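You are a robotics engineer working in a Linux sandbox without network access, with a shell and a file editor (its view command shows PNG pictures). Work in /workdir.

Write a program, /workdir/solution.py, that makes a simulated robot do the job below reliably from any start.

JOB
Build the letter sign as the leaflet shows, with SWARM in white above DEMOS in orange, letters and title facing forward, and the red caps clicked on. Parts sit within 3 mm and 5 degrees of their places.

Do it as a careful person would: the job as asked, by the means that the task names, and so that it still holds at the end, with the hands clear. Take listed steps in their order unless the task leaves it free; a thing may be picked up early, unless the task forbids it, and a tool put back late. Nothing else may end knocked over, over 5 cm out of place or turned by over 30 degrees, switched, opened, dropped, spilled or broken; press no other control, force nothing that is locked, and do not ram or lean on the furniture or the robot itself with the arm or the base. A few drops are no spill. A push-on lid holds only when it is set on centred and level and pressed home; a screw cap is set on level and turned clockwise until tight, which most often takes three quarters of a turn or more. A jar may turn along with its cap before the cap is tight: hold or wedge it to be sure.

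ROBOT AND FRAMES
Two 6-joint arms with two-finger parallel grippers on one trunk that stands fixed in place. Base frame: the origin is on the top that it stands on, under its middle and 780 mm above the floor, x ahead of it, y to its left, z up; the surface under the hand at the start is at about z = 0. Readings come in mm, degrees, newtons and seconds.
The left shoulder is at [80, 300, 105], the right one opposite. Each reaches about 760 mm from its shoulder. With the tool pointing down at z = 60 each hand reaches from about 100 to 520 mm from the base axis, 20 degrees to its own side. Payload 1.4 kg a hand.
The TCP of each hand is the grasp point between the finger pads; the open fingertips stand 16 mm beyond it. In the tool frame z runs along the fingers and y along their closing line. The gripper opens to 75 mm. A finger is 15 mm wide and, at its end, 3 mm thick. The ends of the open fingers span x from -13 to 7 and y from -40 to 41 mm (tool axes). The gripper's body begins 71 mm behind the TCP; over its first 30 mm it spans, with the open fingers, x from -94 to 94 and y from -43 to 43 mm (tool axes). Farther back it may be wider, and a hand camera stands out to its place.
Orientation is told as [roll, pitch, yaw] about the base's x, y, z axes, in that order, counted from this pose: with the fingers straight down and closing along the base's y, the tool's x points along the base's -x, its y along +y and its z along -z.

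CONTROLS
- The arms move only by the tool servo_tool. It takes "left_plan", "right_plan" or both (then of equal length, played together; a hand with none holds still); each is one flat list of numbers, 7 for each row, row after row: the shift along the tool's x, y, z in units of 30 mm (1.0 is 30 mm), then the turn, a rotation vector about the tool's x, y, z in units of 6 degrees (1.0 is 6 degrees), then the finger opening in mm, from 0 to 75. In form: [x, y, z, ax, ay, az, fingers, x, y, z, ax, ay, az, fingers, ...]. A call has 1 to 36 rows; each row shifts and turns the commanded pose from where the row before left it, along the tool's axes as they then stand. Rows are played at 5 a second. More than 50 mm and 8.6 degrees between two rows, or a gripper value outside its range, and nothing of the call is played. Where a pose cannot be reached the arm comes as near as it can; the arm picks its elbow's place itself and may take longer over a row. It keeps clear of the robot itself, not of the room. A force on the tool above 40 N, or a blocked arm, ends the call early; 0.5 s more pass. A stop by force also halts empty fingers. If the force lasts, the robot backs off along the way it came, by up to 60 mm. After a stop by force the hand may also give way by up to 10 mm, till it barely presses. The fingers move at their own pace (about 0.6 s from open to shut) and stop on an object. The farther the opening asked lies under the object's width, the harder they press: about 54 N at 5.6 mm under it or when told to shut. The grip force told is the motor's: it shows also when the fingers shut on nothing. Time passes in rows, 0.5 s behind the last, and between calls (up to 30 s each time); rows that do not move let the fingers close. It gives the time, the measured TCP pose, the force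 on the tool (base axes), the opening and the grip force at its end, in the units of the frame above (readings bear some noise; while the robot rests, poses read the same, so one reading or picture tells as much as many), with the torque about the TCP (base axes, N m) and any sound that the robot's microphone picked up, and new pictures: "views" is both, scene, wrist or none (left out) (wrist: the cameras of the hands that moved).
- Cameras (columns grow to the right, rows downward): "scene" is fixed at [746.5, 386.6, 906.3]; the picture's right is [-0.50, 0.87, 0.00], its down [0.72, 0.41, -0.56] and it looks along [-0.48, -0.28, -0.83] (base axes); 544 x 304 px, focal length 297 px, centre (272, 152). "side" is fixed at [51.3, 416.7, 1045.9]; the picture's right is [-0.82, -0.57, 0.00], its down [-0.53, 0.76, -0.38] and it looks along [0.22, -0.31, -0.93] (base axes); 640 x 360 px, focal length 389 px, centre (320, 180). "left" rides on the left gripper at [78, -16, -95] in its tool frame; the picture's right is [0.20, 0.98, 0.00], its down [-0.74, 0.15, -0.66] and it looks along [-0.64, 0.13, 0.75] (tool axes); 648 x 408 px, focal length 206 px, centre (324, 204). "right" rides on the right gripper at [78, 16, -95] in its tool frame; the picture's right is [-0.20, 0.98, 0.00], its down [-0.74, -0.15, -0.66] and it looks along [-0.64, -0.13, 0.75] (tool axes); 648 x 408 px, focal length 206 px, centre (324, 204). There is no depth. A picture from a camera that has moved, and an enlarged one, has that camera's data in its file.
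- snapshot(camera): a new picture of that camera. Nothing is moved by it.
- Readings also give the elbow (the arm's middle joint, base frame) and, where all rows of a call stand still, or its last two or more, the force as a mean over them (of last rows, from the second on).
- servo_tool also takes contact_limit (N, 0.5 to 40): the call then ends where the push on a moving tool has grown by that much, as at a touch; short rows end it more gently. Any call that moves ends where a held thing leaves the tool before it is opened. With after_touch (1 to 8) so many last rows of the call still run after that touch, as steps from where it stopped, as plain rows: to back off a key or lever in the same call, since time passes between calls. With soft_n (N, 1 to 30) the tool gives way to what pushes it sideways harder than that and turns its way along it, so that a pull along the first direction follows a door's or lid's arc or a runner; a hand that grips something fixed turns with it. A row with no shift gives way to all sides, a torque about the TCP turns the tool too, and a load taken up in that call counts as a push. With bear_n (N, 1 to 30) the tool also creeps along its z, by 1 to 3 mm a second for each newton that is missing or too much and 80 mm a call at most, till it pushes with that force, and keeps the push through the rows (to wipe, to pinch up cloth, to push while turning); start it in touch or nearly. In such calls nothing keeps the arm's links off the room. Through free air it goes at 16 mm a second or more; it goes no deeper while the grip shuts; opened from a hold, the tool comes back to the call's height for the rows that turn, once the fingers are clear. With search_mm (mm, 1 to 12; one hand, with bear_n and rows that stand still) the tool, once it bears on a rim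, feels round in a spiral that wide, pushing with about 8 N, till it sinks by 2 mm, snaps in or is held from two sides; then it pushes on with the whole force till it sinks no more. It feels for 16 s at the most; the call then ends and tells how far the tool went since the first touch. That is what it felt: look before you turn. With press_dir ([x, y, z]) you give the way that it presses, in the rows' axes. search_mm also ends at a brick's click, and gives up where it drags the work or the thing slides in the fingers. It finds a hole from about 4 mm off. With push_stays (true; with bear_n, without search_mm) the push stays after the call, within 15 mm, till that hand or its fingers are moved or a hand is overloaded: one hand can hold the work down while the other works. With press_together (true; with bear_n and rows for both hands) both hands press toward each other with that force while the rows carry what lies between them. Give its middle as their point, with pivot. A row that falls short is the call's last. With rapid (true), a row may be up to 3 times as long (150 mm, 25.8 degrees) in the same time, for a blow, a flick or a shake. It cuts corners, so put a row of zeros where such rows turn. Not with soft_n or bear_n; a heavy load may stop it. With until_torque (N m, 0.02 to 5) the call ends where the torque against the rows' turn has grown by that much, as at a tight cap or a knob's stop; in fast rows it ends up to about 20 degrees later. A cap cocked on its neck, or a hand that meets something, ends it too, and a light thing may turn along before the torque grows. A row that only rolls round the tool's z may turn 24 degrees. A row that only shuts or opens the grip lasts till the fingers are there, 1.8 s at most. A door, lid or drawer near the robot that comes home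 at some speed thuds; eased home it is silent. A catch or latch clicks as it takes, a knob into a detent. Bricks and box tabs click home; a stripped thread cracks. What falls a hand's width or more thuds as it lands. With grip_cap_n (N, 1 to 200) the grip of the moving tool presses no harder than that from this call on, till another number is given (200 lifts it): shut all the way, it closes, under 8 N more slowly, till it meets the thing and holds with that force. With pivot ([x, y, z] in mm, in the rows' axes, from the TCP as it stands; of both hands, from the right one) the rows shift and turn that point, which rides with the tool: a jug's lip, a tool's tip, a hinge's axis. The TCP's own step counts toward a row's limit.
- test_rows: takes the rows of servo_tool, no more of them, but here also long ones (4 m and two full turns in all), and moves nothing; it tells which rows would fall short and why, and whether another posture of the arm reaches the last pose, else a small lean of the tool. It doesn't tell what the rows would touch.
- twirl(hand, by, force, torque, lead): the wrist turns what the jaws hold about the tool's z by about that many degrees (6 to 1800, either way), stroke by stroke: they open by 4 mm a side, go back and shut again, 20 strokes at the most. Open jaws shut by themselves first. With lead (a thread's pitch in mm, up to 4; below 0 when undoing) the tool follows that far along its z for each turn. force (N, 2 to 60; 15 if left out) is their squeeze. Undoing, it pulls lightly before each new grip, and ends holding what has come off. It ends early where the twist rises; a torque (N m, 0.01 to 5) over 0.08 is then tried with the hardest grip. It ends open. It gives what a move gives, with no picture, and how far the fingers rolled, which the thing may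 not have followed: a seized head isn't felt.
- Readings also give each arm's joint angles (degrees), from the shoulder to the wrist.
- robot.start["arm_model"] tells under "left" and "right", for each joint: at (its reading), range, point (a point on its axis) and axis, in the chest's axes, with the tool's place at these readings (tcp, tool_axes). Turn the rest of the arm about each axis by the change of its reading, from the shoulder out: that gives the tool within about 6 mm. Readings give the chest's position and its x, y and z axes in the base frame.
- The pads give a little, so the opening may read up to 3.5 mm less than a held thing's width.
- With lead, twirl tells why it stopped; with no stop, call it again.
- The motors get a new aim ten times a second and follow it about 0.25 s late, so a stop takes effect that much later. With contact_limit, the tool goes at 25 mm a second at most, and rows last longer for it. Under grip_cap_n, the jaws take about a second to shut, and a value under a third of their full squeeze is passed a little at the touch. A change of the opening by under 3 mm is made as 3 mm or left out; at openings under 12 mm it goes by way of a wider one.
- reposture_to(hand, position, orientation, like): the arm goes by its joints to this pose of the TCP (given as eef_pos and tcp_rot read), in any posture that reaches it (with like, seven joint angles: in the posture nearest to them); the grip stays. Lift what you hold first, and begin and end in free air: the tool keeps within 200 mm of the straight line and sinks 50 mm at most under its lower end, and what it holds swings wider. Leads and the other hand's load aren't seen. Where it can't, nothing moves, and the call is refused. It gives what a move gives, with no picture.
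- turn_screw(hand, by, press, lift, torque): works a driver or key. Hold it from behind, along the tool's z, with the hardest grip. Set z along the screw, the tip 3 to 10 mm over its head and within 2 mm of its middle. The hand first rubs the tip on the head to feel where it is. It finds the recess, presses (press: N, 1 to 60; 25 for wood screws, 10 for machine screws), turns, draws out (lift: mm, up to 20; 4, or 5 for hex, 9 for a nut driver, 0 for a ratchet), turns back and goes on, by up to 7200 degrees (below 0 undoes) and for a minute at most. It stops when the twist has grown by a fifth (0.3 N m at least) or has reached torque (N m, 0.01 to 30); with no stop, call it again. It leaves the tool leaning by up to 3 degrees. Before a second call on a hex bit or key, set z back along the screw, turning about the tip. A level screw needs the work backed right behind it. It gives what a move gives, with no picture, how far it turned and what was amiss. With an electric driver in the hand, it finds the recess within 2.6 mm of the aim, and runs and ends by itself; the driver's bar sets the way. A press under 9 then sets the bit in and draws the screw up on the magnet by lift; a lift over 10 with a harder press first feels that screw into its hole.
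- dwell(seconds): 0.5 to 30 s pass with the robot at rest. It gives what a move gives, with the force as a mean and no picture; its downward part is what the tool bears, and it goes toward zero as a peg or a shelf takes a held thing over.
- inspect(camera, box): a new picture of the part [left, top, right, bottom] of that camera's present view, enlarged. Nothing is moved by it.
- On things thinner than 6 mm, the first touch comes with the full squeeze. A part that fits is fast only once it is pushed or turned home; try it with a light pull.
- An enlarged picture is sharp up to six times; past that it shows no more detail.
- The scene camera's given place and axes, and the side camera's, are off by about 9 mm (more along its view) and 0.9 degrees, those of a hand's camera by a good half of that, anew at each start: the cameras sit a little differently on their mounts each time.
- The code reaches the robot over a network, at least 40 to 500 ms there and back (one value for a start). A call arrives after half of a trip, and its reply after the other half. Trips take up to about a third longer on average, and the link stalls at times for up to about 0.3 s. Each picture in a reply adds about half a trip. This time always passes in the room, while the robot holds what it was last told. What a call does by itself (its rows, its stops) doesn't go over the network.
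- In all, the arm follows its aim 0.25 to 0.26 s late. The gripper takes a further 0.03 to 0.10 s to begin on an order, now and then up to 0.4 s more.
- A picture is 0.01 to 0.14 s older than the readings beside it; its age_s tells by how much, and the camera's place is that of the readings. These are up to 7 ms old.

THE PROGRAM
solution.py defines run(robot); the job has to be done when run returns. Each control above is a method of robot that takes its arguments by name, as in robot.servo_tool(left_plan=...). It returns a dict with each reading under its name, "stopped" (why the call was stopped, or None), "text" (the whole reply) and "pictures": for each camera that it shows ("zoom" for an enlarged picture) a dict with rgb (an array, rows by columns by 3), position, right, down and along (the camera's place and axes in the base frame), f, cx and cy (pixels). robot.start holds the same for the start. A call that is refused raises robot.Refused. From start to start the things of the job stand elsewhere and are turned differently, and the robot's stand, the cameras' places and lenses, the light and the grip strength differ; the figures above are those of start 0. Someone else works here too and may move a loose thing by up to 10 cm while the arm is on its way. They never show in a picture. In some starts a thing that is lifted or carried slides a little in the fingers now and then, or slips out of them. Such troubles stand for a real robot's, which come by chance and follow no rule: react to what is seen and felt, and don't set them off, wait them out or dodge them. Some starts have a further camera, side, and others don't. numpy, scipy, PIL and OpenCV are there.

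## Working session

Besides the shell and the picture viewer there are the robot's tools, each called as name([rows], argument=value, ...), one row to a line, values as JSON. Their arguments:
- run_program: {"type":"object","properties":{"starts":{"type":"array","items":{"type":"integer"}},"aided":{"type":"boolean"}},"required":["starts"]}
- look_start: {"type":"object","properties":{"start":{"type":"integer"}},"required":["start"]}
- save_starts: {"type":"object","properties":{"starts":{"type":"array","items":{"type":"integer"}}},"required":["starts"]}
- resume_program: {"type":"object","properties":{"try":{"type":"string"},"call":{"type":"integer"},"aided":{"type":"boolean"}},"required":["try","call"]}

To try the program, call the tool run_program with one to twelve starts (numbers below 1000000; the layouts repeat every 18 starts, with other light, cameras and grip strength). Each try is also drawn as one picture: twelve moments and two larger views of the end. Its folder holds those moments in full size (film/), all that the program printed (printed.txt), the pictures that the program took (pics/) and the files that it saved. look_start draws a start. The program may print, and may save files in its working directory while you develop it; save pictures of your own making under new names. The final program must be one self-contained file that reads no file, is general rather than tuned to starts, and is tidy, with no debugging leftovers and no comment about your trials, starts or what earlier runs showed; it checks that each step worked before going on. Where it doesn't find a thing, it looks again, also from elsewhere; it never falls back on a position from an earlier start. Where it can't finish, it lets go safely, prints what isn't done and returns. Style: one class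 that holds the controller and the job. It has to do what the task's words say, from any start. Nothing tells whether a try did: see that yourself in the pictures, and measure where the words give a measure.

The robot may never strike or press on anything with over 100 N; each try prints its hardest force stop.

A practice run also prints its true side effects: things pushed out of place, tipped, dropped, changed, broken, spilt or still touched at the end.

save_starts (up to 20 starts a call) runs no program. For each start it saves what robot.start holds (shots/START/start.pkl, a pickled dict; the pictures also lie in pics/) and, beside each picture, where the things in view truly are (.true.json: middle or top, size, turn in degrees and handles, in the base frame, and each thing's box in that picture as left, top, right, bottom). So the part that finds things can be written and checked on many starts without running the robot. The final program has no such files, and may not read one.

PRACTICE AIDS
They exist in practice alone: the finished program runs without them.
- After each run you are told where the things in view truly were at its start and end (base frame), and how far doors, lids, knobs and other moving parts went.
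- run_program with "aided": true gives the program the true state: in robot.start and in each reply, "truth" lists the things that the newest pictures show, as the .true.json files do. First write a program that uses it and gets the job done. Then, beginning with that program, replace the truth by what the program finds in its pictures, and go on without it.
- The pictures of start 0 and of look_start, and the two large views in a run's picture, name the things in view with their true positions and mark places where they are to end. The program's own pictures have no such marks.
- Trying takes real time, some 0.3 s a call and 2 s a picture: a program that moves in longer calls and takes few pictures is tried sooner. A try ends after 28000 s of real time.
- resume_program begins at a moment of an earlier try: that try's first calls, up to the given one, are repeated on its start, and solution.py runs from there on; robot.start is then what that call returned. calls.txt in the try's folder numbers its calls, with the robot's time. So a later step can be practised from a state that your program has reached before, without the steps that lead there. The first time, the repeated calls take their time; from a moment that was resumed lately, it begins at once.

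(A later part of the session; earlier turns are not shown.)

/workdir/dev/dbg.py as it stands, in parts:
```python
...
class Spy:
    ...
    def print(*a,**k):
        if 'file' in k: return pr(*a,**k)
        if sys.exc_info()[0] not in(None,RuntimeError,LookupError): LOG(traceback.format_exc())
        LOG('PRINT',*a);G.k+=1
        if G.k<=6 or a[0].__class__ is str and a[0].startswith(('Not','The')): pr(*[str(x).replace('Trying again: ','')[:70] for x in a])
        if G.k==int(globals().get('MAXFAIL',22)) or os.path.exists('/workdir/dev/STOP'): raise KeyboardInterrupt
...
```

View /workdir/v/a.png

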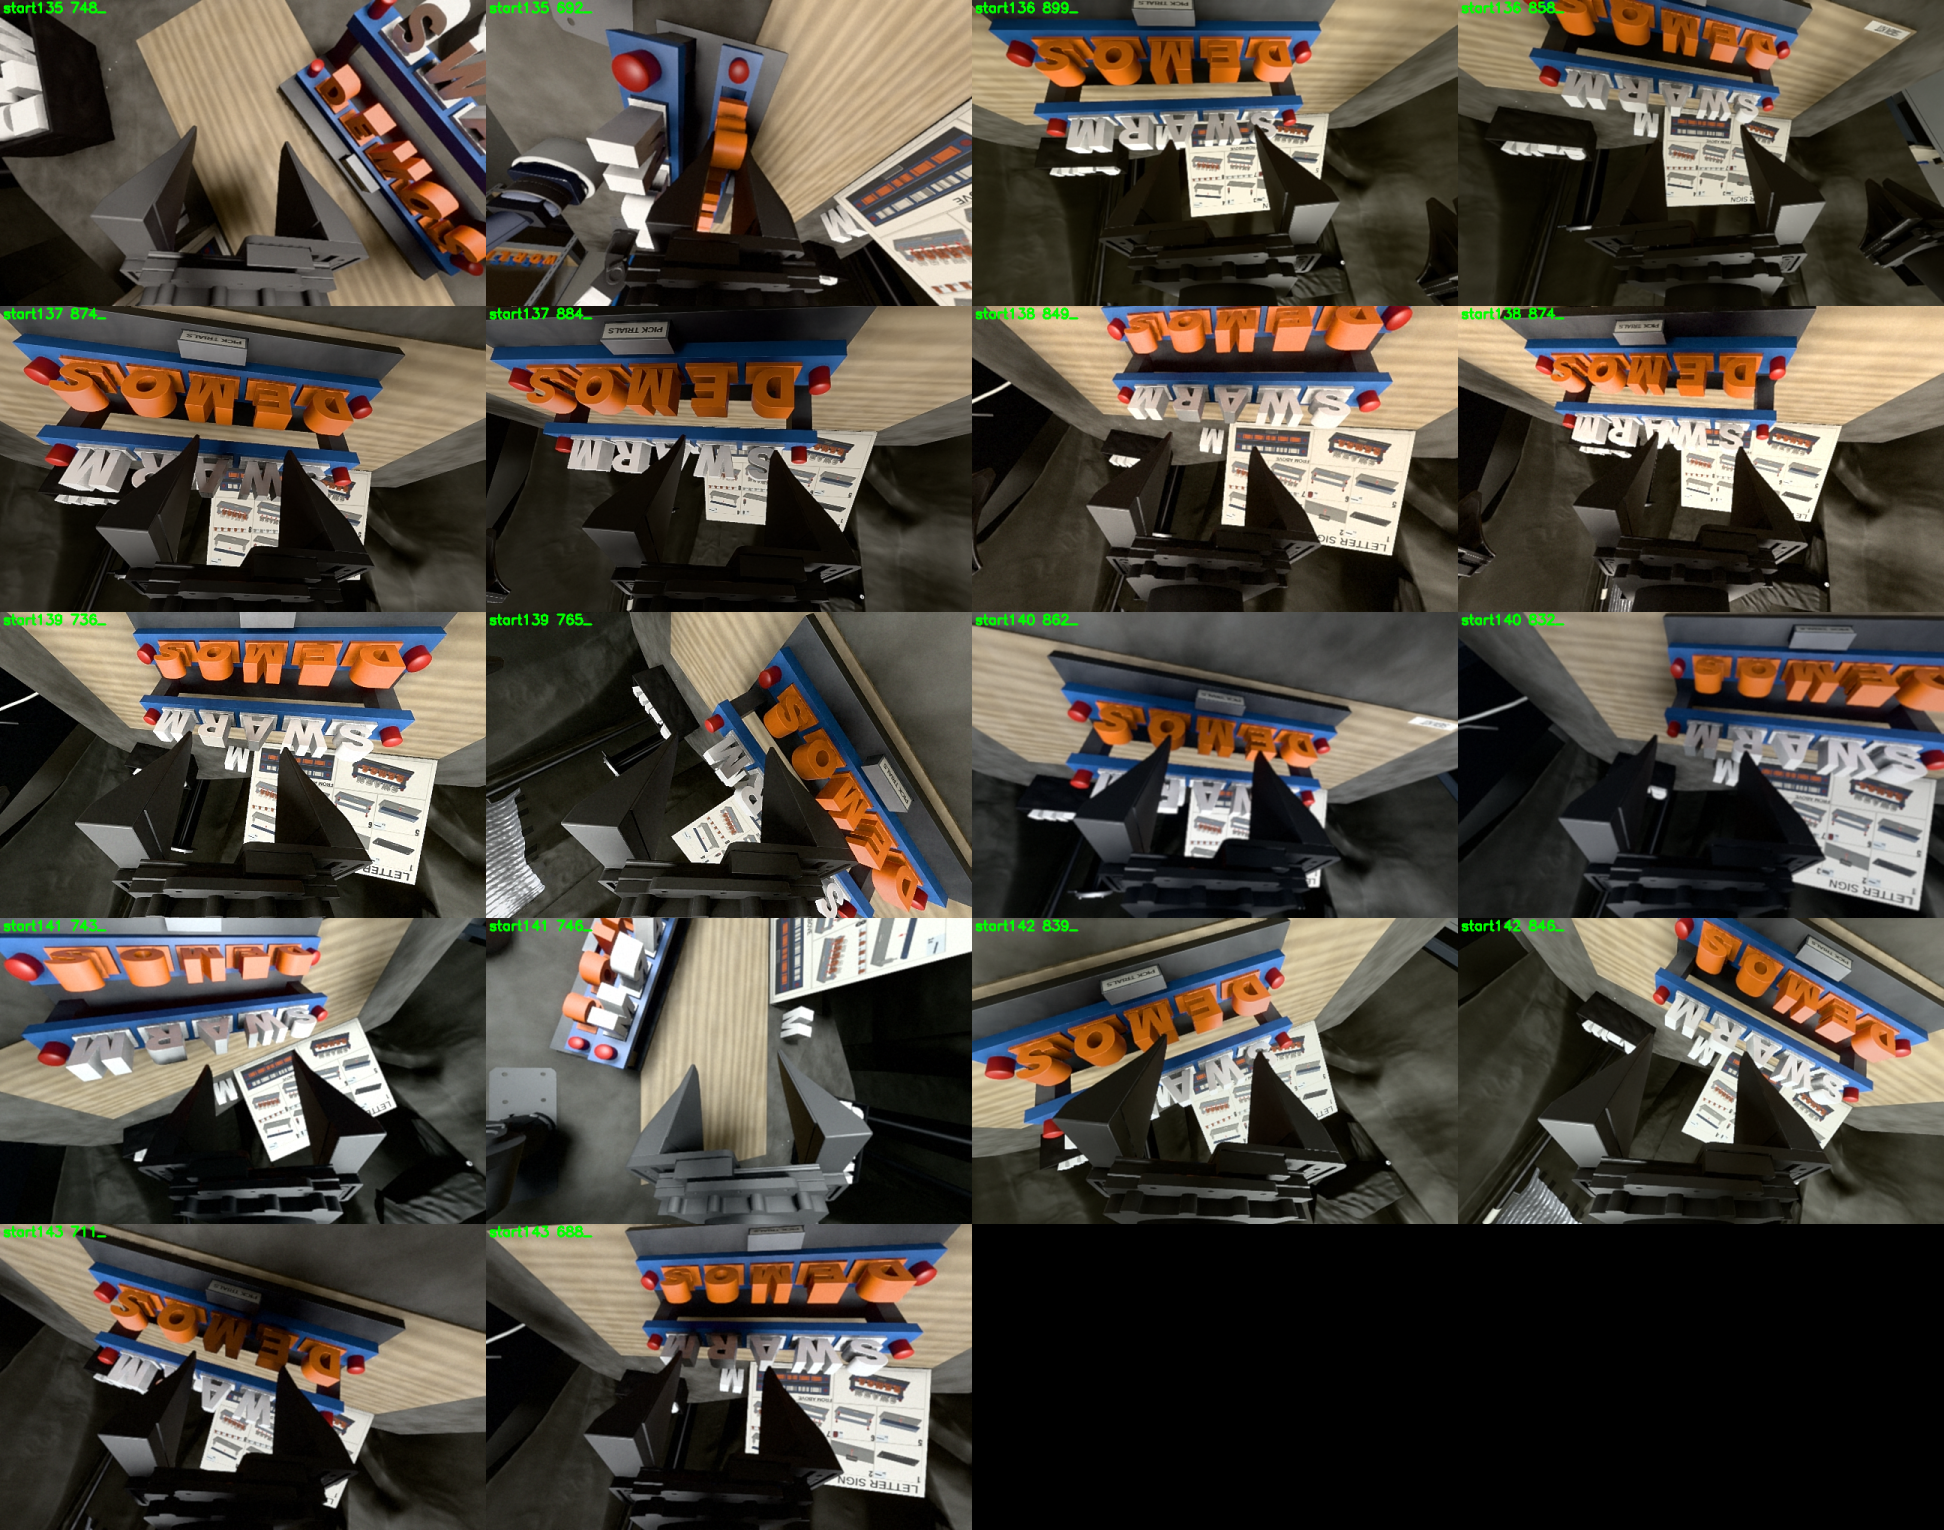

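```bash
cd /workdir && head -5 runs/048_start135/calls.txt; for r in $(ls runs | grep -E '^04[78]_'); do echo $r click=$(grep -ci click runs/$r/calls.txt) thud=$(grep -ci thud runs/$r/calls.txt) lines=$(wc -l < runs/$r/calls.txt) "| $(tr '\n' ';' < runs/$r/printed.txt)"; done; grep -n -i "click" solution.py
```

```text
1 1.9 s reposture_to
2 3.2 s reposture_to
3 5.3 s servo_tool
4 5.5 s inspect
5 7.6 s servo_tool
047_start126 click=0 thud=0 lines=851 | The sign is built.;
047_start127 click=0 thud=0 lines=688 | The sign is built.;
047_start128 click=0 thud=0 lines=697 | The sign is built.;
047_start129 click=0 thud=0 lines=729 | Trying again: the rail slipped out of the fingers;The sign is built.;
047_start130 click=0 thud=0 lines=714 | Trying again: the cap is not where it was;The sign is built.;
047_start131 click=0 thud=0 lines=871 | Trying again: the white M has slid in the fingers;Trying again: the orange S has slid in the fingers;The sign is built.;
047_start132 click=0 thud=0 lines=785 | Trying again: the white M has slid in the fingers;The sign is built.;
047_start133 click=0 thud=0 lines=714 | The sign is built.;
047_start134 click=0 thud=0 lines=787 | The sign is built.;
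048_start135 click=0 thud=0 lines=700 | The sign is built.;
048_start136 click=0 thud=0 lines=849 | Trying again: the cap is not where it was;The sign is built.;
048_start137 click=0 thud=0 lines=838 | Trying again: no grasp on the title leads to its seat;Trying again: no grasp on the title leads to its seat;Trying again: the title slipped out of the fingers;Trying again: the title is not where it was;Trying again: the title is not where it was;Trying again: the title is not where it was;The sign is built.;
048_start138 click=0 thud=0 lines=836 | Trying again: the fingers met something beside the white R;The sign is built.;
048_start139 click=0 thud=0 lines=735 | The sign is built.;
048_start140 click=0 thud=0 lines=811 | Trying again: the cap is not where it was;The sign is built.;
048_start141 click=0 thud=0 lines=711 | The sign is built.;
048_start142 click=0 thud=0 lines=812 | Trying again: the cap slipped out of the fingers;Trying again: the fingers met something beside the cap;Trying again: the white M has slid in the fingers;The sign is built.;
048_start143 click=0 thud=0 lines=681 | The sign is built.;
1526:        self.snapped |= any(sound in str(self.reply.get("heard")) for sound in ("snap", "click"))
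```

View /workdir/runs/048_start135/film.png

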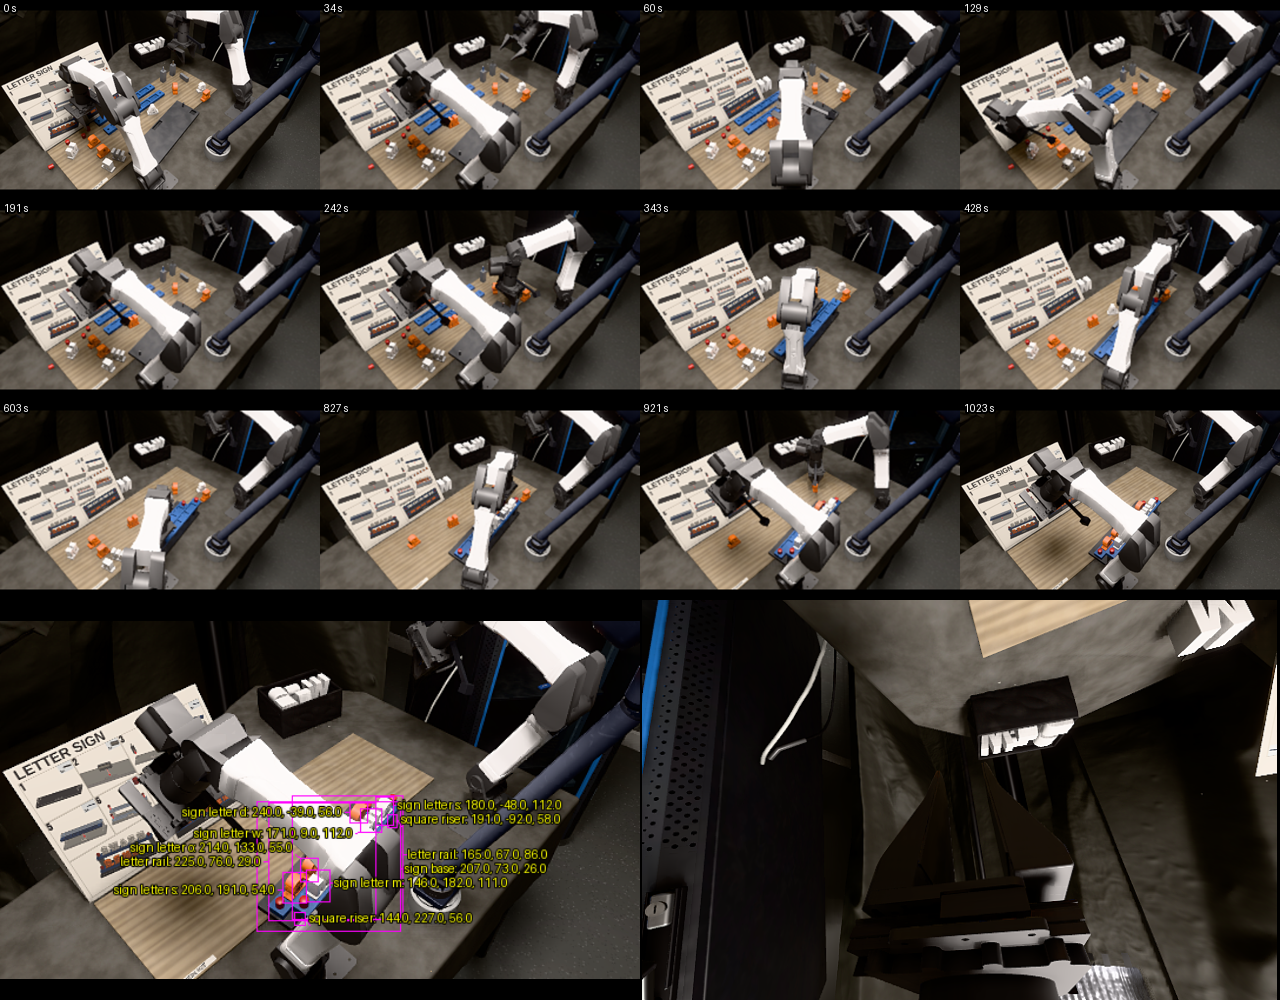

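```bash
cd /workdir && grep -n "snapped" solution.py && python3 - <<'E'
import re
s=open('/workdir/solution.py').read().split('\n')
idx=[i for i,l in enumerate(s) if 'snapped' in l]
lo=idx[-1]
print('\n'.join(s[lo-45:lo+25]))
print('......')
print('\n'.join(s[-95:]))
E
grep -nE "open\(|pickle|imread|imwrite|truth|start [0-9]|layout|debug|TODO" solution.py; grep -n "^class \|^import\|^from" solution.py
```

```text
883:        self.seats, self.seat, self.troubled, self.snapped = sign_seats(), None, False, False
1526:        self.snapped |= any(sound in str(self.reply.get("heard")) for sound in ("snap", "click"))
1964:            if self.snapped or not -11 < self.height_over(arm, tool, up) < 4.5 or self.force(arm) > 30:
1968:        if self.snapped or abs(self.height_over(arm, tool, up)) > 4.5:
1969:            return self.snapped
1975:        self.snapped = False
1983:            if self.height_over(arm, tool, up) > limit and not self.snapped:
                raise RuntimeError(f"the {part.kind.name} has slid in the fingers")
            if i == 0 and max(supports.get(other.part, 0) for other in self.seats) < 0.35:
                base.sure = False
                raise RuntimeError("the sign is not where it was")
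            tool, up = self.tool_for(arm, place), self.goal(seat)[:3, 2]
            feet = carry(part.step @ part.error, corners[::2])
            if gap is None or (i > 1 and self.miss(arm, tool, up, feet) < 0.9):
                return tool, up, rim
            self.glide(arm, shift(*up * (rim + gap)) @ tool)

    def height_over(self, arm, tool, up):
        """How far the held part's highest corner is above where it would be with the tool at this pose."""
        feet = carry(arm.holds.step @ arm.holds.error, arm.holds.kind.shape.corners[::2])
        return ((carry(self.pose(arm.tool), feet) - carry(tool, feet)) @ up).max()

    def feel_in(self, arm, tool, up):
        """Bears on the seat's rim and feels round till the held part sinks in. Gives the tool's pose over the place found."""
        self.relax(arm)
        self.servo(arm, [0] * 6 + [arm.opening], bear_n=10, search_mm=4, press_dir=(-up @ tool[:3, :3]).tolist())
        aside = (self.pose(arm.tool) - tool)[:3, 3]
        return shift(*aside - up * (aside @ up)) @ tool

    def press_home(self, arm, tool, up):
        """Presses a cap on, harder each time, till it snaps. The command allows for how the joints give way."""
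        joints = self.joints_for(arm, tool)
        for newtons in (7, 16, 24, 31, 38):
            if self.snapped or not -11 < self.height_over(arm, tool, up) < 4.5 or self.force(arm) > 30:
                break
            self.play(arm, np.linspace(arm.command, joints + self.yielding(arm, -newtons), 5)[1:])
        self.play(arm, np.linspace(arm.command, joints, 5)[1:])
        if self.snapped or abs(self.height_over(arm, tool, up)) > 4.5:
            return self.snapped
        self.glide(arm, shift(*up * 7) @ self.pose(arm.tool))
        return self.height_over(arm, tool, up) < 2

    def enter(self, arm, tool, up, rim, feel):
        """Lowers the held part into its seat, and tells whether it went home. feel: feel for the seat if it sticks."""
        self.snapped = False
        for height in ([rim - 9] if rim > 14 else []) + [-1.5]:
            limit = max(height, 0) + min(3.5, rim / 2)
            self.glide(arm, shift(*up * height) @ tool, 4)
            if self.height_over(arm, tool, up) > limit and self.force(arm) < 5:
                self.glide(arm, shift(*up * (height - 3.5)) @ tool, 4)
            if self.height_over(arm, tool, up) > limit and feel and arm.holds.kind is not RAIL:
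                tool = self.feel_in(arm, tool, up)
            if self.height_over(arm, tool, up) > limit and not self.snapped:
                return False
        return arm.holds.kind is not CAP or self.press_home(arm, tool, up)

    def insert(self, arm, place):
        """Puts the held part into its seat, lets go and checks it."""
        part, seat, tool = arm.holds, place.seat, self.tool_for(arm, place)
        self.mishaps.append((arm, tool))
        up = self.goal(seat)[:3, 2]
        self.travel(arm, self.joints_for(arm, shift(*up * self.way_out(arm, tool, up, seat.depth - place.local[2, 3] + 12)) @ tool))
        for feel in (False, part.kind is CAP, True):
            tool, up, rim = self.line_up(arm, place)
            if self.enter(arm, tool, up, rim, feel):
                break
            self.glide(arm, shift(*up * (rim + 14)) @ tool)
            self.doubt[part.slot, part.slot] += self.grip_doubt(part, 1, 1.5)
        else:
            part.strikes += 1
            raise RuntimeError(f"the {seat.name} does not go in")
        self.mishaps.pop()
        doubt = doubts([0.5, 0.5, 0.2], [0.3, 15 / part.kind.shape.radius, 30 / part.kind.shape.radius])
        self.let_go(arm, seat.on.part, self.goal(seat), doubt, RELEASE_GAP)
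        seat.part = part
        self.verify(seat, arm)

......
        seen = found.score > 0.33 or found.merit > 0
        if seen and np.linalg.norm(carry(found.pose, kind.shape.corners) - carry(pose, kind.shape.corners), axis=1).max() < 3:
            return True
        seat.part = None
        self.settle(part, None, found.pose, doubts(1, 100 / kind.shape.radius))
        if not seen:
            self.lose(part)
        return False

    def fell_in(self, seat):
        """Whether a part that was lost over its seat lies in it or on it. A cap there is still loose."""
        part, lost = self.add_part(seat.kind, self.goal(seat), fresh=False), list(self.lost)
        self.settle(part, seat.on.part, self.goal(seat), doubts(0.5, 30 / seat.kind.shape.radius))
        seat.part = part
        if self.sits_right(seat, self.close_ups([part])[0], seat.kind.twins[1:2]) and seat.kind is CAP:
            seat.part = None
            self.settle(part, None, self.pose(part), doubts(1, 3))
        self.lost = lost
        return part in self.parts

    def review(self):
        """Checks that the letters and the title of the finished sign are still in their seats, facing forward."""
        seats = [seat for seat in self.seats if seat.part and seat.kind.face == 1]
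        for seat, album in zip(seats, self.close_ups([seat.part for seat in seats])):
            if album and not self.sits_right(seat, album, seat.kind.twins[1:3 - len(seat.kind.alike)]):
                print(f"The {seat.name} has to be put in again.")

    def loaded(self):
        return next((arm for arm in self.arms if arm.holds), None)

    def advance(self):
        """Takes the next step toward filling the present seat."""
        self.note(self.reply)
        unsure, loaded = [part for part in self.loose() if not part.sure], self.loaded()
        if not self.seats[0].part.sure:
            self.find_sign()
        elif loaded:
            place = self.choose_place(loaded)
            (self.insert if place.seat else self.put_down)(loaded, place)
        elif unsure:
            self.confirm(unsure)
        elif self.lost:
            kind, near = self.lost.pop()
            over_seat = kind is self.seat.kind and near is not None and np.hypot(*(near - self.goal(self.seat)[:3, 3])[:2]) < 25
            if kind in self.missing(kind.colour) and not (over_seat and self.fell_in(self.seat)):
                self.search(kind, near)
        elif not self.loose(self.seat.kind):
            self.search(self.seat.kind)
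        else:
            self.pick(self.next_grasp())

    def attempt(self, step):
        """Takes a step, and tells whether it worked. After one that did not, the hand first draws back."""
        try:
            if self.troubled:
                self.troubled, self.floor = False, 0
                self.withdraw(self.busy)
            step()
        except Exception as error:
            print(f"Trying again: {error}")
            self.troubled = True
        return not self.troubled

    def fill(self, seat):
        """Works at a seat till it is filled. With each trouble, the hand may come a little closer to things."""
        self.seat, self.mishaps, troubles = seat, [], 0
        for _ in range(50):
            self.leeway = min(troubles * 0.7, 3)
            troubles += not self.attempt(self.advance)
            if seat.part or troubles > 12:
                break
        return bool(seat.part)

    def rest(self):
        """Puts down what the hand still holds, and parks the arm."""
        self.seat = None
        if loaded := self.loaded():
            self.put_down(loaded, self.choose_place(loaded))
        self.travel(self.busy, parked(self.busy.side))

    def build(self):
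        surveyed = any(self.attempt(self.survey) for _ in range(3))
        for _ in range(3 * surveyed):
            if not all(self.fill(seat) for seat in self.seats if not seat.part):
                break
            if self.attempt(self.review) and all(seat.part for seat in self.seats):
                break
        any(self.attempt(self.rest) for _ in range(4))
        undone = [seat.name for seat in self.seats if not seat.part]
        print("Not done: " + ", ".join(undone) if undone else "The sign is built.")


def run(robot):
    SignBuilder(robot).build()

11:import contextlib
12:import itertools
13:from types import SimpleNamespace
15:import cv2
16:import numpy as np
17:from scipy.linalg import block_diag
18:from scipy.spatial import cKDTree
19:from scipy.spatial.transform import Rotation
873:class SignBuilder:
```

```bash
cd /workdir && python3 - <<'E'
import numpy as np
# end poses as reported, in the base's own axes: (forward of the base middle, along, yaw)
runs={
135:((207,73,98),[('title',256,81,99),('railL',225,76,-82),('railU',165,67,-82),('S',180,-48,98),('W',171,9,98),('A',163,67,99),('R',154,125,99),('M',146,182,-82),('d',240,-39,98),('e',231,18,98),('m',223,76,-82),('o',214,133,98),('s',206,191,98)]),
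141:((204,-16,-107),[('title',157,-2,-107),('railL',187,-10,-106),('railU',236,-27,-107),('S',267,83,-107),('W',251,28,-106),('A',235,-28,73),('R',218,-83,-107),('M',202,-138,-106),('d',218,101,-106),('e',201,45,-106),('m',185,-10,-106),('o',169,-66,-106),('s',152,-122,-106)])}
for k,((x,y,a),ps) in runs.items():
    a_=np.radians(a);u=np.array([np.cos(a_),np.sin(a_)]);v=np.array([-u[1],u[0]])
    print(k,[(n,round((np.array([px-x,py-y])@u),1),round((np.array([px-x,py-y])@v),1),(t-a+90)%180-90) for n,px,py,t in ps])
E
```

```text
135 [('title', np.float64(1.1), np.float64(-49.6), 1), ('railL', np.float64(0.5), np.float64(-18.2), 0), ('railU', np.float64(-0.1), np.float64(42.4), 0), ('S', np.float64(-116.1), np.float64(43.6), 0), ('W', np.float64(-58.4), np.float64(44.6), 0), ('A', np.float64(0.2), np.float64(44.4), 1), ('R', np.float64(58.9), np.float64(45.2), 1), ('M', np.float64(116.4), np.float64(45.2), 0), ('d', np.float64(-115.5), np.float64(-17.1), 0), ('e', np.float64(-57.8), np.float64(-16.1), 0), ('m', np.float64(0.7), np.float64(-16.3), 0), ('o', np.float64(58.4), np.float64(-15.3), 0), ('s', np.float64(117.0), np.float64(-15.4), 0)]
141 [('title', np.float64(0.4), np.float64(-49.0), 0), ('railL', np.float64(-0.8), np.float64(-18.0), 1), ('railU', np.float64(1.2), np.float64(33.8), 0), ('S', np.float64(-113.1), np.float64(31.3), 0), ('W', np.float64(-55.8), np.float64(32.1), 1), ('A', np.float64(2.4), np.float64(33.2), 0), ('R', np.float64(60.0), np.float64(33.0), 0), ('M', np.float64(117.3), np.float64(33.8), 1), ('d', np.float64(-116.0), np.float64(-20.8), 1), ('e', np.float64(-57.5), np.float64(-20.7), 1), ('m', np.float64(-0.2), np.float64(-19.9), 1), ('o', np.float64(58.0), np.float64(-18.9), 1), ('s', np.float64(116.6), np.float64(-18.7), 1)]
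```

```bash
cd /workdir && python3 - <<'E'
import numpy as np
from scipy.spatial.transform import Rotation as R
nom=np.array([(281,82,28),(231,82,26),(263,82,30),(319,82,90),(319,243,61),(319,-79,61)]+[(319,198-58*i,116) for i in range(5)]+[(263,198-58*i,56) for i in range(5)],float)
names='base title railL railU riser riser S W A R M d e m o s'.split()
runs={135:[(207,73,26),(256,81,27),(225,76,29),(165,67,86),(191,-92,58),(144,227,56),(180,-48,112),(171,9,112),(163,67,112),(154,125,111),(146,182,111),(240,-39,56),(231,18,56),(223,76,55),(214,133,55),(206,191,54)],
141:[(204,-16,28),(157,-2,23),(187,-10,29),(236,-27,92),(284,127,65),(193,-181,60),(267,83,119),(251,28,118),(235,-28,117),(218,-83,116),(202,-138,115),(218,101,56),(201,45,55),(185,-10,54),(169,-66,53),(152,-122,52)]}
for k,p in runs.items():
    p=np.array(p,float);r,_=R.align_vectors(p-p.mean(0),nom-nom.mean(0))
    e=np.linalg.norm(r.apply(nom-nom[0])+p[0]-p,axis=1)
    print(k,'tilt %.1f'%np.degrees(np.arccos(r.as_matrix()[2,2])),'max %.1f'%e.max(),dict(zip(names,e.round(1).tolist())))
E
md5sum solution.py; python3 -c "import ast;ast.parse(open('/workdir/solution.py').read());print('ok')"
```

```text
135 tilt 3.9 max 1.3 {'base': 0.0, 'title': 0.9, 'railL': 0.6, 'railU': 0.8, 'riser': 0.9, 'S': 0.6, 'W': 1.3, 'A': 0.9, 'R': 1.1, 'M': 0.7, 'd': 0.3, 'e': 0.6, 'm': 0.5, 'o': 0.4, 's': 0.9}
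141 tilt 3.5 max 2.0 {'base': 0.0, 'title': 0.8, 'railL': 0.9, 'railU': 0.5, 'riser': 0.5, 'S': 2.0, 'W': 1.4, 'A': 1.5, 'R': 1.2, 'M': 0.9, 'd': 1.3, 'e': 1.2, 'm': 1.3, 'o': 1.0, 's': 0.7}
b152147b83877f6626fba4bb233eed8f  solution.py
ok
```

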